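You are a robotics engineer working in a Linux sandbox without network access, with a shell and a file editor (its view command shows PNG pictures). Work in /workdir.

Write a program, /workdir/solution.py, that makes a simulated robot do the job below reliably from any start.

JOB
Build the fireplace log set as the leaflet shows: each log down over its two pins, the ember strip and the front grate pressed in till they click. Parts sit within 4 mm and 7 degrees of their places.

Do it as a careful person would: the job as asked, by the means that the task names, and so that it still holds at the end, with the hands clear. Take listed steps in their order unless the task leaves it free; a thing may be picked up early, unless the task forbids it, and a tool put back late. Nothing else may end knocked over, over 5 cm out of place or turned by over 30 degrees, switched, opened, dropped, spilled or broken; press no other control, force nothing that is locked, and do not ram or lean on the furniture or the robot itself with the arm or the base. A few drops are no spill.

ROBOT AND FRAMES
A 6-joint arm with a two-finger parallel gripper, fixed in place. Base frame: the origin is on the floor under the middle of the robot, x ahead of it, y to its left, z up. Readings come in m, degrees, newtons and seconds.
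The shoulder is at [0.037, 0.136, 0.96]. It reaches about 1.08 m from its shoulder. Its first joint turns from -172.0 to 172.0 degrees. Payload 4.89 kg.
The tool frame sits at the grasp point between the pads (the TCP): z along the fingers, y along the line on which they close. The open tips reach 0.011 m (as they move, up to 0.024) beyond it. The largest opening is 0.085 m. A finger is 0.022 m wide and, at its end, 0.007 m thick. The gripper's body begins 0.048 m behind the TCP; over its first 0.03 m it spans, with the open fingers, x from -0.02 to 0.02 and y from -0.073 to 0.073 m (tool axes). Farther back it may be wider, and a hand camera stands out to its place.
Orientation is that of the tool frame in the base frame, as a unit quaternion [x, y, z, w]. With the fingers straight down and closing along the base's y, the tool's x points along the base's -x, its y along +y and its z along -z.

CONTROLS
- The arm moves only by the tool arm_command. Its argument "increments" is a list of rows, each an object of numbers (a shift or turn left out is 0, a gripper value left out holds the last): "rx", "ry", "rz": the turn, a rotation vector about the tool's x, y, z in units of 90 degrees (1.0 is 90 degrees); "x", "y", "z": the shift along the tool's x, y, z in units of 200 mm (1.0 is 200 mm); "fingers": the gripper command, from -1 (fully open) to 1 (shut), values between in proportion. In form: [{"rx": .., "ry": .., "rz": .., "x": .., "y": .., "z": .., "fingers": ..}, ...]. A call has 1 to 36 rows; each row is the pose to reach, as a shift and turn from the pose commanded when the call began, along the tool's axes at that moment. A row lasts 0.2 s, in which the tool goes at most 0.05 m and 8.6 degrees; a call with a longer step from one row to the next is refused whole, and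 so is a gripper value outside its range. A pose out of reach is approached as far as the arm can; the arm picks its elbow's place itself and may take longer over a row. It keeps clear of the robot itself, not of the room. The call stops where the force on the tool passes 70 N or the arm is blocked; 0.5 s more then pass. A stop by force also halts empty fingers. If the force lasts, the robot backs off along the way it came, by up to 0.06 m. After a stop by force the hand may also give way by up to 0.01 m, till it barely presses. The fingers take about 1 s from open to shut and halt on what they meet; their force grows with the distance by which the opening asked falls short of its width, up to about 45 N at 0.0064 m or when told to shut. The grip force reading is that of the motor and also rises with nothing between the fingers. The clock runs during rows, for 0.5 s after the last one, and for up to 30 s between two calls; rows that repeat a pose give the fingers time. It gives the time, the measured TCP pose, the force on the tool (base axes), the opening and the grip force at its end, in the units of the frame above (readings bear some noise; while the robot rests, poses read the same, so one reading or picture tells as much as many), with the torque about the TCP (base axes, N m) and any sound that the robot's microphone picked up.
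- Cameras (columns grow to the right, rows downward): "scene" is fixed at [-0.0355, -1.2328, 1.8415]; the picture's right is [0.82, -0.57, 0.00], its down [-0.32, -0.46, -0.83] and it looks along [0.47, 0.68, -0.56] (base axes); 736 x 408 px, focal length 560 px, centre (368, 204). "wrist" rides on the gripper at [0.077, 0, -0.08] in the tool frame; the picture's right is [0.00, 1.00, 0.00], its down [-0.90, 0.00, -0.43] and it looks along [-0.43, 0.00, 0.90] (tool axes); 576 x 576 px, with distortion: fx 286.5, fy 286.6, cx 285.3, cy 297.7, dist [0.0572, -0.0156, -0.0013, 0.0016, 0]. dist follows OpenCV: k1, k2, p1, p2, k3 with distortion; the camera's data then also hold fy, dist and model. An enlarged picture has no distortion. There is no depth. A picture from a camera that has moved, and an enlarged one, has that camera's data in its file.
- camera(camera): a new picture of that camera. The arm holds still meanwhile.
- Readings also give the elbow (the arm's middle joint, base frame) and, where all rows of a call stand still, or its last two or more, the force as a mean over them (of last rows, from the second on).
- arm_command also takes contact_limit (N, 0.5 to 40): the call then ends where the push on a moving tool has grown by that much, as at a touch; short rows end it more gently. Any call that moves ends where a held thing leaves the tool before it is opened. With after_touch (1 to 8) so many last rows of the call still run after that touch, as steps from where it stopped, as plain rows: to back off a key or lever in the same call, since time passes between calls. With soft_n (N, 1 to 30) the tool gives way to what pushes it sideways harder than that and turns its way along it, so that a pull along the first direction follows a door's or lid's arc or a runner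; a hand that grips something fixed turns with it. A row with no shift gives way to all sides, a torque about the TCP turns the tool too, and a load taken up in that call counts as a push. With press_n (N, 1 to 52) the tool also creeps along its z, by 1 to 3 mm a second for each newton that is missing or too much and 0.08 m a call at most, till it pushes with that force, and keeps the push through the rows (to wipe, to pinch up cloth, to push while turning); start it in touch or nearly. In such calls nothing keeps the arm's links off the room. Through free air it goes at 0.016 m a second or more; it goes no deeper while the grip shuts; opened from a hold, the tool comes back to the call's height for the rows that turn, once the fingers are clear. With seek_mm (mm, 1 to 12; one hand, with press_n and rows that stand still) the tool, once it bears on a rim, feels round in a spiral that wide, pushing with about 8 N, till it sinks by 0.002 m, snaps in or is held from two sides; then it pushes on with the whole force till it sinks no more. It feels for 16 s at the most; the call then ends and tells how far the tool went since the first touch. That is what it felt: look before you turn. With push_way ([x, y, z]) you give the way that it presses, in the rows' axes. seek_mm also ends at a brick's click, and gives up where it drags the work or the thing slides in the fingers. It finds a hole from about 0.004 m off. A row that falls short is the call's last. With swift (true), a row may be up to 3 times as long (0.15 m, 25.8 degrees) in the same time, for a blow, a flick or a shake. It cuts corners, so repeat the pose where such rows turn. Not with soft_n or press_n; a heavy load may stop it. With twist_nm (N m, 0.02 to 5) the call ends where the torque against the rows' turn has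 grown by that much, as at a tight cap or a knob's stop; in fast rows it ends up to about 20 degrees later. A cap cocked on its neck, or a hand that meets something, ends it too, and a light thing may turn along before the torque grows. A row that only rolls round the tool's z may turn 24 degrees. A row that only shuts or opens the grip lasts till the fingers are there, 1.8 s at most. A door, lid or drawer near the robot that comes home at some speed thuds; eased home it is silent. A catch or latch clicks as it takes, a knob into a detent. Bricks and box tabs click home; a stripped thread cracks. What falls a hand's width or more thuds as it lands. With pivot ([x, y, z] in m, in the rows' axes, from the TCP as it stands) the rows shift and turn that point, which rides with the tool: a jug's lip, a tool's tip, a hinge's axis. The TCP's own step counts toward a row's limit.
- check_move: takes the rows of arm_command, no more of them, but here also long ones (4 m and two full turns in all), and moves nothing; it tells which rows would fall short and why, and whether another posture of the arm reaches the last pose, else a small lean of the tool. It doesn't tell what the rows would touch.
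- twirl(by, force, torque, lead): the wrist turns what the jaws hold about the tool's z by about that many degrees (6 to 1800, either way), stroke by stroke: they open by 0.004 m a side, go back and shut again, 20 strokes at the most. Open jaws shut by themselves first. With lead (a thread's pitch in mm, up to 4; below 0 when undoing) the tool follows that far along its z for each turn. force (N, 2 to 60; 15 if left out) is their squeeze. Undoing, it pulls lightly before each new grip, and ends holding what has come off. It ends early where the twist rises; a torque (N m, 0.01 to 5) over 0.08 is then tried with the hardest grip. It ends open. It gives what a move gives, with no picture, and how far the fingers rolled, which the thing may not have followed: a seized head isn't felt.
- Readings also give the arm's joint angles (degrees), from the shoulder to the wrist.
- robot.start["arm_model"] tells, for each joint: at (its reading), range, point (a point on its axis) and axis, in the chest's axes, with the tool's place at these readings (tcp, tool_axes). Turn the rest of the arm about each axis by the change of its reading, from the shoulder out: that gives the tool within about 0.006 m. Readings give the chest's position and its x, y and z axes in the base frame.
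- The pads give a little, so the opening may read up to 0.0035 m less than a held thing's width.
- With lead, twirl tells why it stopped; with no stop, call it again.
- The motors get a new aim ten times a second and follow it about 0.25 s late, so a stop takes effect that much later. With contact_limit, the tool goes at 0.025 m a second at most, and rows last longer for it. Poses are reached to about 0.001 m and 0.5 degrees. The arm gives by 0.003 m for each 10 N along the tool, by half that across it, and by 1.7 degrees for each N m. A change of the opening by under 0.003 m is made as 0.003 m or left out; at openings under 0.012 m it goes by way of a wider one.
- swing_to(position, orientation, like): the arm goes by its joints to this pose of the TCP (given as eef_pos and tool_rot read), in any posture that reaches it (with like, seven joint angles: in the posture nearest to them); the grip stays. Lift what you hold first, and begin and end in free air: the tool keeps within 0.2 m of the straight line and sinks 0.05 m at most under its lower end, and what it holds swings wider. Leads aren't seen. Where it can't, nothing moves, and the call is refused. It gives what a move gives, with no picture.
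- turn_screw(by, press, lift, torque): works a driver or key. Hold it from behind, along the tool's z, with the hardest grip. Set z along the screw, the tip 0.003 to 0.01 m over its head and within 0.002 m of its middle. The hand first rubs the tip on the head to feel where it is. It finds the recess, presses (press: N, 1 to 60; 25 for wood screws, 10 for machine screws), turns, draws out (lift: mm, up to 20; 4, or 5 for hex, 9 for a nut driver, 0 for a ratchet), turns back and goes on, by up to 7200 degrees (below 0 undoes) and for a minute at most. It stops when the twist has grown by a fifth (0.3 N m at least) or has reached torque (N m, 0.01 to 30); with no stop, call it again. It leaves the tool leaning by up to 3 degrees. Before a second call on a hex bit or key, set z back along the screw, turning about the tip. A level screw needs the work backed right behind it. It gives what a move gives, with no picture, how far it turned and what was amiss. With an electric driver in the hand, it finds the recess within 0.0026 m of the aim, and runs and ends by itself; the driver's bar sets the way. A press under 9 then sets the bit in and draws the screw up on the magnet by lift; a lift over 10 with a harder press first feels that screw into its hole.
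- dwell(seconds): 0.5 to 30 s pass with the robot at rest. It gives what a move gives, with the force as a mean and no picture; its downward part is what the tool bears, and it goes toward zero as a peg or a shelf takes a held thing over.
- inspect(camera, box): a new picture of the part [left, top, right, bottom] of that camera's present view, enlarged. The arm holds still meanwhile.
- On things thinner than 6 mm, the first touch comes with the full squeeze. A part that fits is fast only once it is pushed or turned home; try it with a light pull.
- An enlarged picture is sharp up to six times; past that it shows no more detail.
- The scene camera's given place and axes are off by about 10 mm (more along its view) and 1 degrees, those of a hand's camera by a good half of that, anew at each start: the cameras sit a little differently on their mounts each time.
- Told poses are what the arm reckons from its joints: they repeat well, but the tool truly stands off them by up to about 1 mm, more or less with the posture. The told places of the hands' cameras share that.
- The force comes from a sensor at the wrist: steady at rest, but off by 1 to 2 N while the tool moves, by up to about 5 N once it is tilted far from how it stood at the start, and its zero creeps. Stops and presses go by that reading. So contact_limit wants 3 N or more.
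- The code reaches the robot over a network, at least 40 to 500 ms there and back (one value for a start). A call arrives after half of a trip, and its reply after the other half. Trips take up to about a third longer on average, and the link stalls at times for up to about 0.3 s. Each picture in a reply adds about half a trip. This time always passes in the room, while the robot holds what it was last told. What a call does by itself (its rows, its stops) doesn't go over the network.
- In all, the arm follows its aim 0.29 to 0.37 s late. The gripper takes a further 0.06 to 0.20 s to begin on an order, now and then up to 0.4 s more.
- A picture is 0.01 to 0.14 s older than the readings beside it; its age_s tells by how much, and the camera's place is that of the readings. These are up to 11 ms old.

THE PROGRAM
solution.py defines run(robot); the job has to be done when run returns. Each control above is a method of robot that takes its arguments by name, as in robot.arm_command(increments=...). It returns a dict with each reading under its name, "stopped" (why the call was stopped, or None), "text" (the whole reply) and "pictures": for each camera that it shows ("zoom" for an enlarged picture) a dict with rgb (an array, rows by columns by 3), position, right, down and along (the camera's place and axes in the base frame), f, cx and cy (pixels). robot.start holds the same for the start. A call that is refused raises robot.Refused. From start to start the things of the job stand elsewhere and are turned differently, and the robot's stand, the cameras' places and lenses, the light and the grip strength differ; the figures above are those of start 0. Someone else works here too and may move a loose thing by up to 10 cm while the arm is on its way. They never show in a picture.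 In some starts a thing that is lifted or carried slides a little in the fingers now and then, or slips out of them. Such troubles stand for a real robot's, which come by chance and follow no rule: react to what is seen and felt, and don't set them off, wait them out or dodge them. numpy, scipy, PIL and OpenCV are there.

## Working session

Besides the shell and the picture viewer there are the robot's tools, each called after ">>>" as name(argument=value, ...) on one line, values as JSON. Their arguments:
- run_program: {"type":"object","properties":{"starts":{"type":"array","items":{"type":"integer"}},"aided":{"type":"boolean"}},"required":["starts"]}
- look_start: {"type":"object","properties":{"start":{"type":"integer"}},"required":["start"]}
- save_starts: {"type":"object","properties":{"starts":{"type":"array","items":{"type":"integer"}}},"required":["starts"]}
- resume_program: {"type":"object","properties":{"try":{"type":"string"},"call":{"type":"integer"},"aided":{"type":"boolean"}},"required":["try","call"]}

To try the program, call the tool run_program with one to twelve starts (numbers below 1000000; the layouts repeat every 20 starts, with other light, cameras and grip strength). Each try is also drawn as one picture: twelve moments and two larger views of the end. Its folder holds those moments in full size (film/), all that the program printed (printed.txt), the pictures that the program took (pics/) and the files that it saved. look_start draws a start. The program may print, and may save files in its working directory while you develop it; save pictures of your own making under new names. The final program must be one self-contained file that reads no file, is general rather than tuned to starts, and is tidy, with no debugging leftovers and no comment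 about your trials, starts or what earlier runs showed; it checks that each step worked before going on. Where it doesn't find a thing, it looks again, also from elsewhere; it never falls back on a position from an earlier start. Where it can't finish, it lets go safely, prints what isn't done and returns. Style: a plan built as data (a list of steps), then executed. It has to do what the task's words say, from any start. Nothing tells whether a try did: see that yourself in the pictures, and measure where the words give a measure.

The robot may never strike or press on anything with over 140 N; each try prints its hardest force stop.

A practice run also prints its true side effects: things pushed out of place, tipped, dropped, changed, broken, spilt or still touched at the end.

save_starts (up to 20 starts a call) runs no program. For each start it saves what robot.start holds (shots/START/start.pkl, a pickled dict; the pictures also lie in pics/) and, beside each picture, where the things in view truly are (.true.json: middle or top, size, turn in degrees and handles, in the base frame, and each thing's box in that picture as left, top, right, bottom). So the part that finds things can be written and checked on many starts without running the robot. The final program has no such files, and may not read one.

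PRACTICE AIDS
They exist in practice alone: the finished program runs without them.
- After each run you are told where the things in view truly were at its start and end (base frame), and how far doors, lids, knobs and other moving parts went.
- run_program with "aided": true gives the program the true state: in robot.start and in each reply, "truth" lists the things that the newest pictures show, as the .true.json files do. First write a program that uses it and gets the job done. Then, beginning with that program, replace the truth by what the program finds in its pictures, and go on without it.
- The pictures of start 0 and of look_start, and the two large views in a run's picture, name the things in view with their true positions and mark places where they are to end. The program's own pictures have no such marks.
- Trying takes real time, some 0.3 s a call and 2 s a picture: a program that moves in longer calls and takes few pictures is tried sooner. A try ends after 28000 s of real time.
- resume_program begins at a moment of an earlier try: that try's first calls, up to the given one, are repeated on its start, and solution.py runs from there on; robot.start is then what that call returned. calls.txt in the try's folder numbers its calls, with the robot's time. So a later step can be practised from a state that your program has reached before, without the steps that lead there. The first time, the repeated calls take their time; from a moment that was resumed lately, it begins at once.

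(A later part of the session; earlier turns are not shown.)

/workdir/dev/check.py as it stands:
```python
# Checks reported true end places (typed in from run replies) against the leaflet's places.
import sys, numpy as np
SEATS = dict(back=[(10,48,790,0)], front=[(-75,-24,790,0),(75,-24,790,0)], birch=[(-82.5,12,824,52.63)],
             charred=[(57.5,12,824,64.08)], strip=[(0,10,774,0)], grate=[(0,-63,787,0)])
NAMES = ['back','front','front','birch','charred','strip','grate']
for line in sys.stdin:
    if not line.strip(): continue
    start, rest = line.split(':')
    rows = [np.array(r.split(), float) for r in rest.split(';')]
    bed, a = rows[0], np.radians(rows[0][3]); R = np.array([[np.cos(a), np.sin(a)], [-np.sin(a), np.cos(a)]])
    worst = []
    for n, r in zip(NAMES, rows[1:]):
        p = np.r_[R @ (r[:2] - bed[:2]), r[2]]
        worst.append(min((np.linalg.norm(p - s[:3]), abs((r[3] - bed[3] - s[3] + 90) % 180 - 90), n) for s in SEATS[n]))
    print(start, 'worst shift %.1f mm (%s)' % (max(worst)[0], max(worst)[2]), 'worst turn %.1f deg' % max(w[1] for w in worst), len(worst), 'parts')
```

View /workdir/runs/047_start417/film.png

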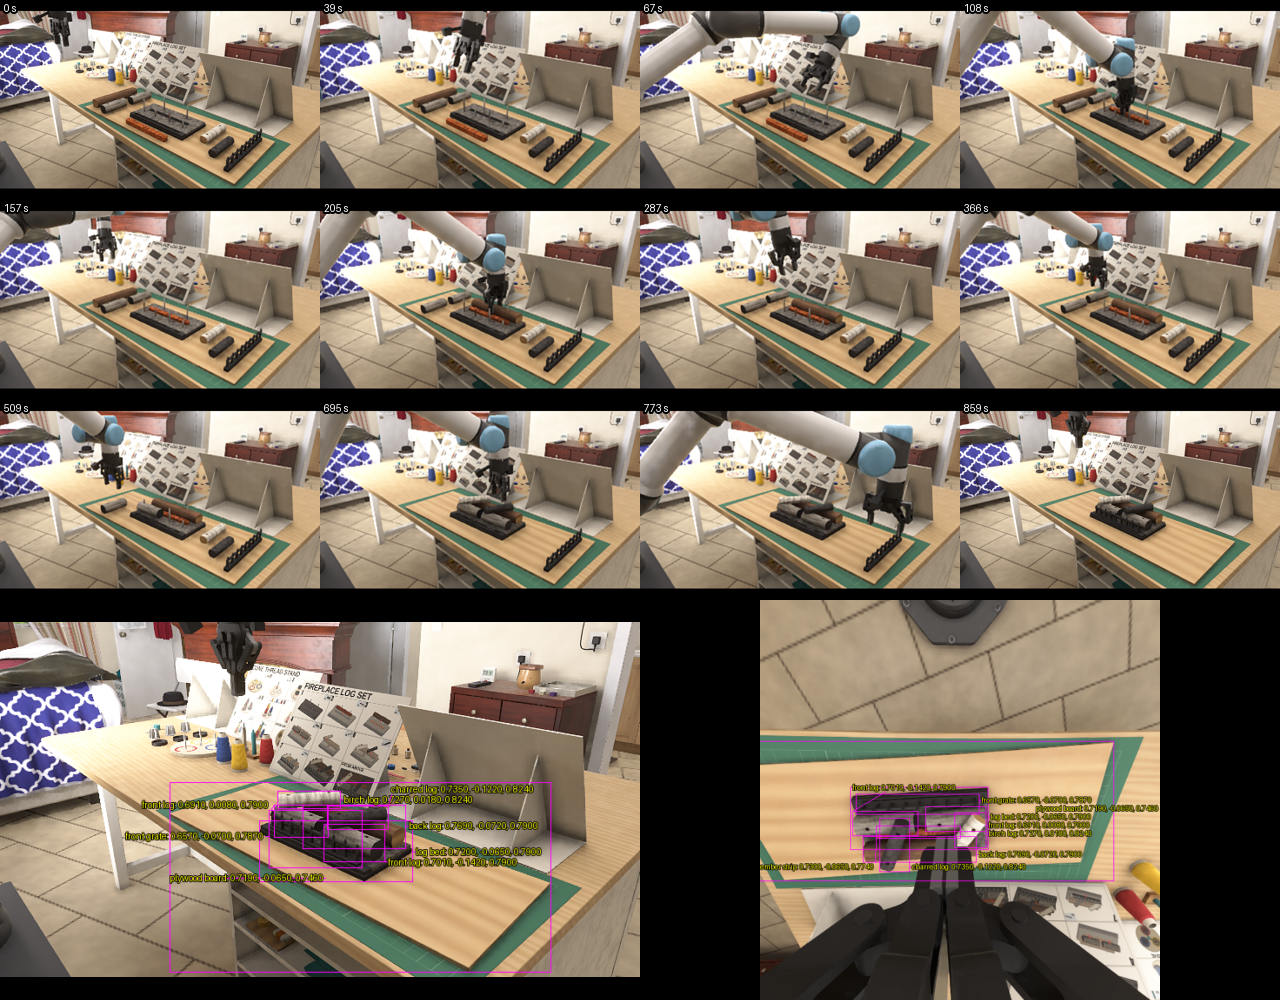

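>>> run_program(starts=[500,501,502,503,504,505,506,507,508,509])

```text
start 500: the program ran to its end; ended at 523 s after 278 calls; force stops 0; side effects: none; picture: runs/048_start500/film.png
truly, at the start (base frame, m): log bed middle [0.833, -0.056, 0.79], turned -88.0 degrees; back log middle [0.818, 0.293, 0.77], turned 2.0 degrees; front log middle [0.747, 0.205, 0.77], turned 2.0 degrees; front log middle [0.902, 0.202, 0.77], turned 2.0 degrees; birch log middle [0.872, -0.27, 0.764], turned 2.0 degrees; charred log middle [0.809, -0.321, 0.764], turned -175.0 degrees; ember strip middle [0.711, -0.061, 0.763], turned -88.0 degrees; front grate middle [0.848, -0.411, 0.776], turned 2.0 degrees
truly, at the end (base frame, m): log bed middle [0.833, -0.056, 0.79], turned -88.0 degrees; back log middle [0.882, -0.065, 0.79], turned -88.0 degrees; front log middle [0.806, 0.018, 0.79], turned -86.0 degrees; front log middle [0.812, -0.132, 0.79], turned 93.0 degrees; birch log middle [0.841, 0.027, 0.824], turned -35.0 degrees; charred log middle [0.847, -0.113, 0.824], turned 157.0 degrees; ember strip middle [0.843, -0.056, 0.774], turned -88.0 degrees; front grate middle [0.77, -0.059, 0.787], turned -88.0 degrees
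The log set is built.

start 501: the program ran to its end; ended at 564 s after 310 calls; force stops 0; side effects: none; picture: runs/048_start501/film.png
truly, at the start (base frame, m): log bed middle [0.826, -0.108, 0.79], turned -90.0 degrees; back log middle [0.829, 0.242, 0.77], turned 0.0 degrees; front log middle [0.753, 0.158, 0.77], turned 0.0 degrees; front log middle [0.908, 0.146, 0.77], turned 0.0 degrees; birch log middle [0.854, -0.323, 0.764], turned 0.0 degrees; charred log middle [0.778, -0.399, 0.764], turned 160.0 degrees; ember strip middle [0.704, -0.107, 0.763], turned -90.0 degrees; front grate middle [0.823, -0.463, 0.776], turned 0.0 degrees
truly, at the end (base frame, m): log bed middle [0.826, -0.108, 0.79], turned -90.0 degrees; back log middle [0.874, -0.118, 0.79], turned -90.0 degrees; front log middle [0.803, -0.033, 0.79], turned -89.0 degrees; front log middle [0.801, -0.182, 0.79], turned -90.0 degrees; birch log middle [0.838, -0.025, 0.824], turned -37.0 degrees; charred log middle [0.838, -0.165, 0.824], turned 154.0 degrees; ember strip middle [0.836, -0.108, 0.774], turned -90.0 degrees; front grate middle [0.763, -0.108, 0.787], turned -90.0 degrees
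left front log: it was moved
The log set is built.

start 502: the program ran to its end; ended at 532 s after 285 calls; force stops 0; side effects: none; picture: runs/048_start502/film.png
truly, at the start (base frame, m): log bed middle [0.774, -0.052, 0.79], turned -88.0 degrees; back log middle [0.777, 0.334, 0.77], turned -8.0 degrees; front log middle [0.689, 0.21, 0.77], turned 2.0 degrees; front log middle [0.845, 0.205, 0.77], turned 2.0 degrees; birch log middle [0.812, -0.266, 0.764], turned 2.0 degrees; charred log middle [0.754, -0.338, 0.764], turned 2.0 degrees; ember strip middle [0.652, -0.057, 0.763], turned -88.0 degrees; front grate middle [0.787, -0.407, 0.776], turned 2.0 degrees
truly, at the end (base frame, m): log bed middle [0.774, -0.052, 0.79], turned -88.0 degrees; back log middle [0.823, -0.06, 0.79], turned -88.0 degrees; front log middle [0.748, 0.022, 0.79], turned -87.0 degrees; front log middle [0.752, -0.128, 0.79], turned -88.0 degrees; birch log middle [0.783, 0.031, 0.824], turned -35.0 degrees; charred log middle [0.788, -0.109, 0.824], turned -24.0 degrees; ember strip middle [0.784, -0.052, 0.774], turned -88.0 degrees; front grate middle [0.711, -0.055, 0.787], turned -88.0 degrees; plywood board middle [0.774, -0.052, 0.746], turned -88.0 degrees
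The log set is built.

start 503: the program ran to its end; ended at 583 s after 296 calls; force stops 0; side effects: none; picture: runs/048_start503/film.png
truly, at the start (base frame, m): log bed middle [0.828, -0.022, 0.79], turned -86.0 degrees; back log middle [0.806, 0.327, 0.77], turned 4.0 degrees; front log middle [0.736, 0.238, 0.77], turned 4.0 degrees; front log middle [0.892, 0.237, 0.77], turned 4.0 degrees; birch log middle [0.871, -0.235, 0.764], turned 4.0 degrees; charred log middle [0.816, -0.309, 0.764], turned 4.0 degrees; ember strip middle [0.706, -0.03, 0.763], turned -86.0 degrees; front grate middle [0.85, -0.377, 0.776], turned 4.0 degrees
truly, at the end (base frame, m): log bed middle [0.828, -0.022, 0.79], turned -86.0 degrees; back log middle [0.877, -0.029, 0.79], turned -86.0 degrees; front log middle [0.808, -0.098, 0.79], turned -86.0 degrees; front log middle [0.799, 0.052, 0.79], turned 95.0 degrees; birch log middle [0.834, 0.061, 0.824], turned -34.0 degrees; charred log middle [0.844, -0.078, 0.824], turned -22.0 degrees; ember strip middle [0.838, -0.022, 0.774], turned -86.0 degrees; front grate middle [0.765, -0.026, 0.787], turned -86.0 degrees
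back log: it was moved
The log set is built.

start 504: the program ran to its end; ended at 1193 s after 489 calls; force stops 0; side effects: none; picture: runs/048_start504/film.png
truly, at the start (base frame, m): log bed middle [0.814, -0.212, 0.79], turned -91.0 degrees; back log middle [0.817, 0.138, 0.77], turned -1.0 degrees; front log middle [0.742, 0.054, 0.77], turned -1.0 degrees; front log middle [0.897, 0.043, 0.77], turned -1.0 degrees; birch log middle [0.842, -0.427, 0.764], turned -1.0 degrees; charred log middle [0.781, -0.496, 0.764], turned -1.0 degrees; ember strip middle [0.692, -0.21, 0.763], turned -91.0 degrees; front grate middle [0.816, -0.583, 0.756], turned -11.0 degrees; plywood board middle [0.814, -0.212, 0.746], turned -91.0 degrees
truly, at the end (base frame, m): log bed middle [0.814, -0.212, 0.79], turned -91.0 degrees; back log middle [0.862, -0.222, 0.79], turned -91.0 degrees; front log middle [0.79, -0.286, 0.79], turned -91.0 degrees; front log middle [0.791, -0.136, 0.79], turned -89.0 degrees; birch log middle [0.827, -0.129, 0.824], turned -37.0 degrees; charred log middle [0.826, -0.269, 0.824], turned -26.0 degrees; ember strip middle [0.824, -0.212, 0.774], turned -91.0 degrees; front grate middle [0.751, -0.211, 0.787], turned 89.0 degrees
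ember strip: it slipped out of the fingers
back log: it was moved
left front log: it slipped out of the fingers
The log set is built.

start 505: the program ran to its end; ended at 814 s after 394 calls; force stops 0; side effects: none; picture: runs/048_start505/film.png
truly, at the start (base frame, m): log bed middle [0.83, 0.0, 0.79], turned -89.0 degrees; back log middle [0.826, 0.35, 0.77], turned 1.0 degrees; front log middle [0.752, 0.264, 0.77], turned 1.0 degrees; front log middle [0.907, 0.256, 0.77], turned 1.0 degrees; birch log middle [0.862, -0.215, 0.764], turned 1.0 degrees; charred log middle [0.803, -0.286, 0.764], turned 1.0 degrees; ember strip middle [0.708, -0.002, 0.763], turned -89.0 degrees; front grate middle [0.851, -0.36, 0.756], turned 1.0 degrees; plywood board middle [0.83, 0.0, 0.746], turned -89.0 degrees
truly, at the end (base frame, m): log bed middle [0.83, 0.0, 0.79], turned -89.0 degrees; back log middle [0.878, -0.01, 0.79], turned -89.0 degrees; front log middle [0.806, -0.076, 0.79], turned 91.0 degrees; front log middle [0.805, 0.074, 0.79], turned -88.0 degrees; birch log middle [0.842, 0.082, 0.824], turned -36.0 degrees; charred log middle [0.842, -0.058, 0.824], turned -25.0 degrees; ember strip middle [0.84, 0.0, 0.774], turned -89.0 degrees; front grate middle [0.767, -0.001, 0.787], turned -89.0 degrees
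back log: it slipped out of the fingers
front grate: it slipped out of the fingers
The log set is built.

start 506: the program ran to its end; ended at 1024 s after 539 calls; force stops 0; side effects: none; picture: runs/048_start506/film.png
truly, at the start (base frame, m): log bed middle [0.816, -0.162, 0.79], turned -92.0 degrees; back log middle [0.829, 0.188, 0.77], turned -2.0 degrees; front log middle [0.734, 0.09, 0.77], turned -91.0 degrees; front log middle [0.905, 0.09, 0.77], turned -2.0 degrees; birch log middle [0.839, -0.378, 0.764], turned -2.0 degrees; charred log middle [0.777, -0.446, 0.764], turned -2.0 degrees; ember strip middle [0.695, -0.158, 0.763], turned -92.0 degrees; front grate middle [0.804, -0.517, 0.776], turned -2.0 degrees
truly, at the end (base frame, m): log bed middle [0.816, -0.162, 0.79], turned -92.0 degrees; back log middle [0.864, -0.174, 0.79], turned -92.0 degrees; front log middle [0.795, -0.086, 0.79], turned -91.0 degrees; front log middle [0.789, -0.236, 0.79], turned -92.0 degrees; birch log middle [0.831, -0.08, 0.824], turned -39.0 degrees; charred log middle [0.826, -0.22, 0.824], turned -28.0 degrees; ember strip middle [0.826, -0.163, 0.774], turned -92.0 degrees; front grate middle [0.754, -0.16, 0.787], turned -92.0 degrees
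right front log: it slipped out of the fingers
right front log: it was moved
The log set is built.

start 507: the program ran to its end; ended at 644 s after 341 calls; force stops 0; side effects: none; picture: runs/048_start507/film.png
truly, at the start (base frame, m): log bed middle [0.733, -0.177, 0.79], turned -87.0 degrees; back log middle [0.717, 0.173, 0.77], turned 3.0 degrees; front log middle [0.646, 0.084, 0.77], turned 3.0 degrees; front log middle [0.801, 0.082, 0.77], turned 3.0 degrees; birch log middle [0.758, -0.362, 0.764], turned -3.0 degrees; charred log middle [0.717, -0.463, 0.764], turned 3.0 degrees; ember strip middle [0.612, -0.183, 0.763], turned -87.0 degrees; front grate middle [0.737, -0.549, 0.756], turned 20.0 degrees
truly, at the end (base frame, m): log bed middle [0.733, -0.177, 0.79], turned -87.0 degrees; back log middle [0.782, -0.184, 0.79], turned -87.0 degrees; front log middle [0.706, -0.103, 0.79], turned -86.0 degrees; front log middle [0.712, -0.252, 0.79], turned -87.0 degrees; birch log middle [0.74, -0.094, 0.824], turned -35.0 degrees; charred log middle [0.748, -0.234, 0.824], turned -23.0 degrees; ember strip middle [0.743, -0.176, 0.774], turned -87.0 degrees; front grate middle [0.671, -0.18, 0.787], turned -87.0 degrees; plywood board middle [0.733, -0.177, 0.746], turned -87.0 degrees
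The log set is built.

start 508: the program ran to its end; ended at 532 s after 290 calls; force stops 0; side effects: none; picture: runs/048_start508/film.png
truly, at the start (base frame, m): log bed middle [0.807, -0.17, 0.79], turned -89.0 degrees; back log middle [0.804, 0.179, 0.77], turned 1.0 degrees; front log middle [0.729, 0.094, 0.77], turned 1.0 degrees; front log middle [0.885, 0.085, 0.77], turned 1.0 degrees; birch log middle [0.84, -0.385, 0.764], turned 1.0 degrees; charred log middle [0.78, -0.456, 0.764], turned 1.0 degrees; ember strip middle [0.685, -0.172, 0.763], turned -89.0 degrees; front grate middle [0.811, -0.525, 0.776], turned 1.0 degrees
truly, at the end (base frame, m): log bed middle [0.807, -0.171, 0.79], turned -89.0 degrees; back log middle [0.856, -0.181, 0.79], turned -90.0 degrees; front log middle [0.783, -0.245, 0.79], turned -90.0 degrees; front log middle [0.783, -0.096, 0.79], turned -88.0 degrees; birch log middle [0.818, -0.088, 0.824], turned -37.0 degrees; charred log middle [0.82, -0.228, 0.824], turned -25.0 degrees; ember strip middle [0.817, -0.171, 0.774], turned -89.0 degrees; front grate middle [0.744, -0.171, 0.787], turned -89.0 degrees
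The log set is built.

start 509: the program ran to its end; ended at 584 s after 289 calls; force stops 0; side effects: none; picture: runs/048_start509/film.png
truly, at the start (base frame, m): log bed middle [0.751, -0.063, 0.79], turned -91.0 degrees; back log middle [0.766, 0.31, 0.77], turned -178.0 degrees; front log middle [0.683, 0.204, 0.77], turned -1.0 degrees; front log middle [0.838, 0.19, 0.77], turned -1.0 degrees; birch log middle [0.775, -0.278, 0.764], turned -1.0 degrees; charred log middle [0.714, -0.347, 0.764], turned -1.0 degrees; ember strip middle [0.629, -0.06, 0.763], turned -91.0 degrees; front grate middle [0.742, -0.418, 0.776], turned -1.0 degrees
truly, at the end (base frame, m): log bed middle [0.751, -0.063, 0.79], turned -91.0 degrees; back log middle [0.799, -0.074, 0.79], turned 89.0 degrees; front log middle [0.725, -0.137, 0.79], turned -91.0 degrees; front log middle [0.729, 0.012, 0.79], turned -90.0 degrees; birch log middle [0.766, 0.019, 0.824], turned -39.0 degrees; charred log middle [0.762, -0.121, 0.824], turned -27.0 degrees; ember strip middle [0.761, -0.063, 0.774], turned -91.0 degrees; front grate middle [0.688, -0.061, 0.787], turned -91.0 degrees; plywood board middle [0.751, -0.063, 0.746], turned -91.0 degrees
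The log set is built.
```

```bash
cd /workdir; python3 dev/check.py <<'E'
500: 833 -56 790 -88; 882 -65 790 -88; 806 18 790 -86; 812 -132 790 93; 841 27 824 -35; 847 -113 824 157; 843 -56 774 -88; 770 -59 787 -88
501: 826 -108 790 -90; 874 -118 790 -90; 803 -33 790 -89; 801 -182 790 -90; 838 -25 824 -37; 838 -165 824 154; 836 -108 774 -90; 763 -108 787 -90
502: 774 -52 790 -88; 823 -60 790 -88; 748 22 790 -87; 752 -128 790 -88; 783 31 824 -35; 788 -109 824 -24; 784 -52 774 -88; 711 -55 787 -88
503: 828 -22 790 -86; 877 -29 790 -86; 808 -98 790 -86; 799 52 790 95; 834 61 824 -34; 844 -78 824 -22; 838 -22 774 -86; 765 -26 787 -86
504: 814 -212 790 -91; 862 -222 790 -91; 790 -286 790 -91; 791 -136 790 -89; 827 -129 824 -37; 826 -269 824 -26; 824 -212 774 -91; 751 -211 787 89
505: 830 0 790 -89; 878 -10 790 -89; 806 -76 790 91; 805 74 790 -88; 842 82 824 -36; 842 -58 824 -25; 840 0 774 -89; 767 -1 787 -89
506: 816 -162 790 -92; 864 -174 790 -92; 795 -86 790 -91; 789 -236 790 -92; 831 -80 824 -39; 826 -220 824 -28; 826 -163 774 -92; 754 -160 787 -92
507: 733 -177 790 -87; 782 -184 790 -87; 706 -103 790 -86; 712 -252 790 -87; 740 -94 824 -35; 748 -234 824 -23; 743 -176 774 -87; 671 -180 787 -87
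508: 807 -171 790 -89; 856 -181 790 -90; 783 -245 790 -90; 783 -96 790 -88; 818 -88 824 -37; 820 -228 824 -25; 817 -171 774 -89; 744 -171 787 -89
509: 751 -63 790 -91; 799 -74 790 89; 725 -137 790 -91; 729 12 790 -90; 766 19 824 -39; 762 -121 824 -27; 761 -63 774 -91; 688 -61 787 -91
E
md5sum solution.py dev/clean_047.py runs/048_start509/solution.py; grep -n "#" solution.py | cut -c1-150; grep -n -i "truth\|open(\|pickle\|trace\|debug" solution.py
echo slips; grep -c "slipped" runs/04[78]_start*/printed.txt | grep -v ":0"; echo moved; grep -c "moved" runs/04[78]_start*/printed.txt | grep -v ":0"
```

```text
500 worst shift 1.1 mm (birch) worst turn 2.0 deg 7 parts
501 worst shift 1.4 mm (front) worst turn 1.0 deg 7 parts
502 worst shift 0.8 mm (grate) worst turn 1.0 deg 7 parts
503 worst shift 1.4 mm (front) worst turn 1.0 deg 7 parts
504 worst shift 1.4 mm (front) worst turn 2.0 deg 7 parts
505 worst shift 1.6 mm (birch) worst turn 1.0 deg 7 parts
506 worst shift 1.0 mm (grate) worst turn 1.0 deg 7 parts
507 worst shift 1.5 mm (front) worst turn 1.0 deg 7 parts
508 worst shift 1.9 mm (front) worst turn 1.0 deg 7 parts
509 worst shift 1.6 mm (birch) worst turn 1.0 deg 7 parts
3d3e98cc014447ca41c8282759f653ed  solution.py
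3d3e98cc014447ca41c8282759f653ed  dev/clean_047.py
3d3e98cc014447ca41c8282759f653ed  runs/048_start509/solution.py
24:# ---------------------------------------------------------------- poses and solids
136:# ---------------------------------------------------------------- the parts
223:# ---------------------------------------------------------------- the hand
256:# ---------------------------------------------------------------- pictures
381:# ---------------------------------------------------------------- fitting shapes to pictures
483:# ---------------------------------------------------------------- finding parts
709:# ---------------------------------------------------------------- watching a part in the fingers
769:# ---------------------------------------------------------------- the arm
893:# ---------------------------------------------------------------- planning holds and ways
898:# The room beside the part and the margin to other things with which the open fingers may come down (mm).
900:# Pinches for a strip that has rolled over: least and most roll, cost, the hand's roll, y, z, width, tips (mm).
1175:# ---------------------------------------------------------------- the job
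1197:# Where the hand stands to look for the bed (base frame), and the yaws and slants from which it is then measured.
1200:# The places over the board from which loose parts are looked for, at first and then again.
1202:# The shifts (mm) and turns with which a part is offered again when it doesn't go in.
1204:# How a snug part's front right corner is led into the slot, along its front wall: x, y, z (mm), roll and pitch.
1246:    # ---- getting about and looking
1401:    # ---- acting
slips
runs/047_start410/printed.txt:1
runs/047_start416/printed.txt:1
runs/047_start417/printed.txt:2
runs/047_start419/printed.txt:1
runs/048_start504/printed.txt:2
runs/048_start505/printed.txt:2
runs/048_start506/printed.txt:1
moved
runs/047_start412/printed.txt:1
runs/047_start418/printed.txt:1
runs/048_start501/printed.txt:1
runs/048_start503/printed.txt:1
runs/048_start504/printed.txt:1
runs/048_start506/printed.txt:1
```

View /workdir/runs/048_start504/film.png

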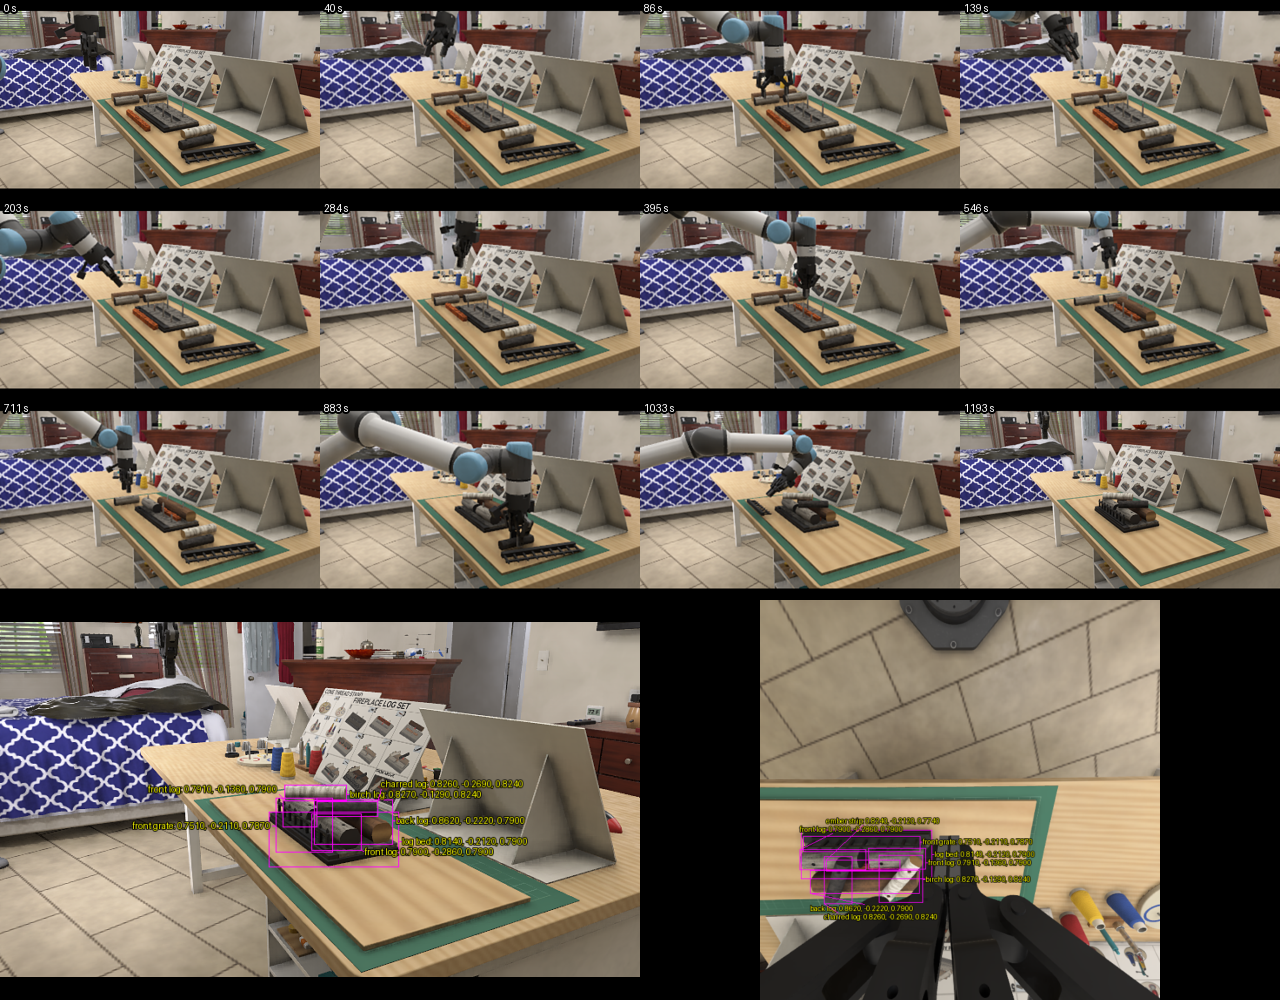

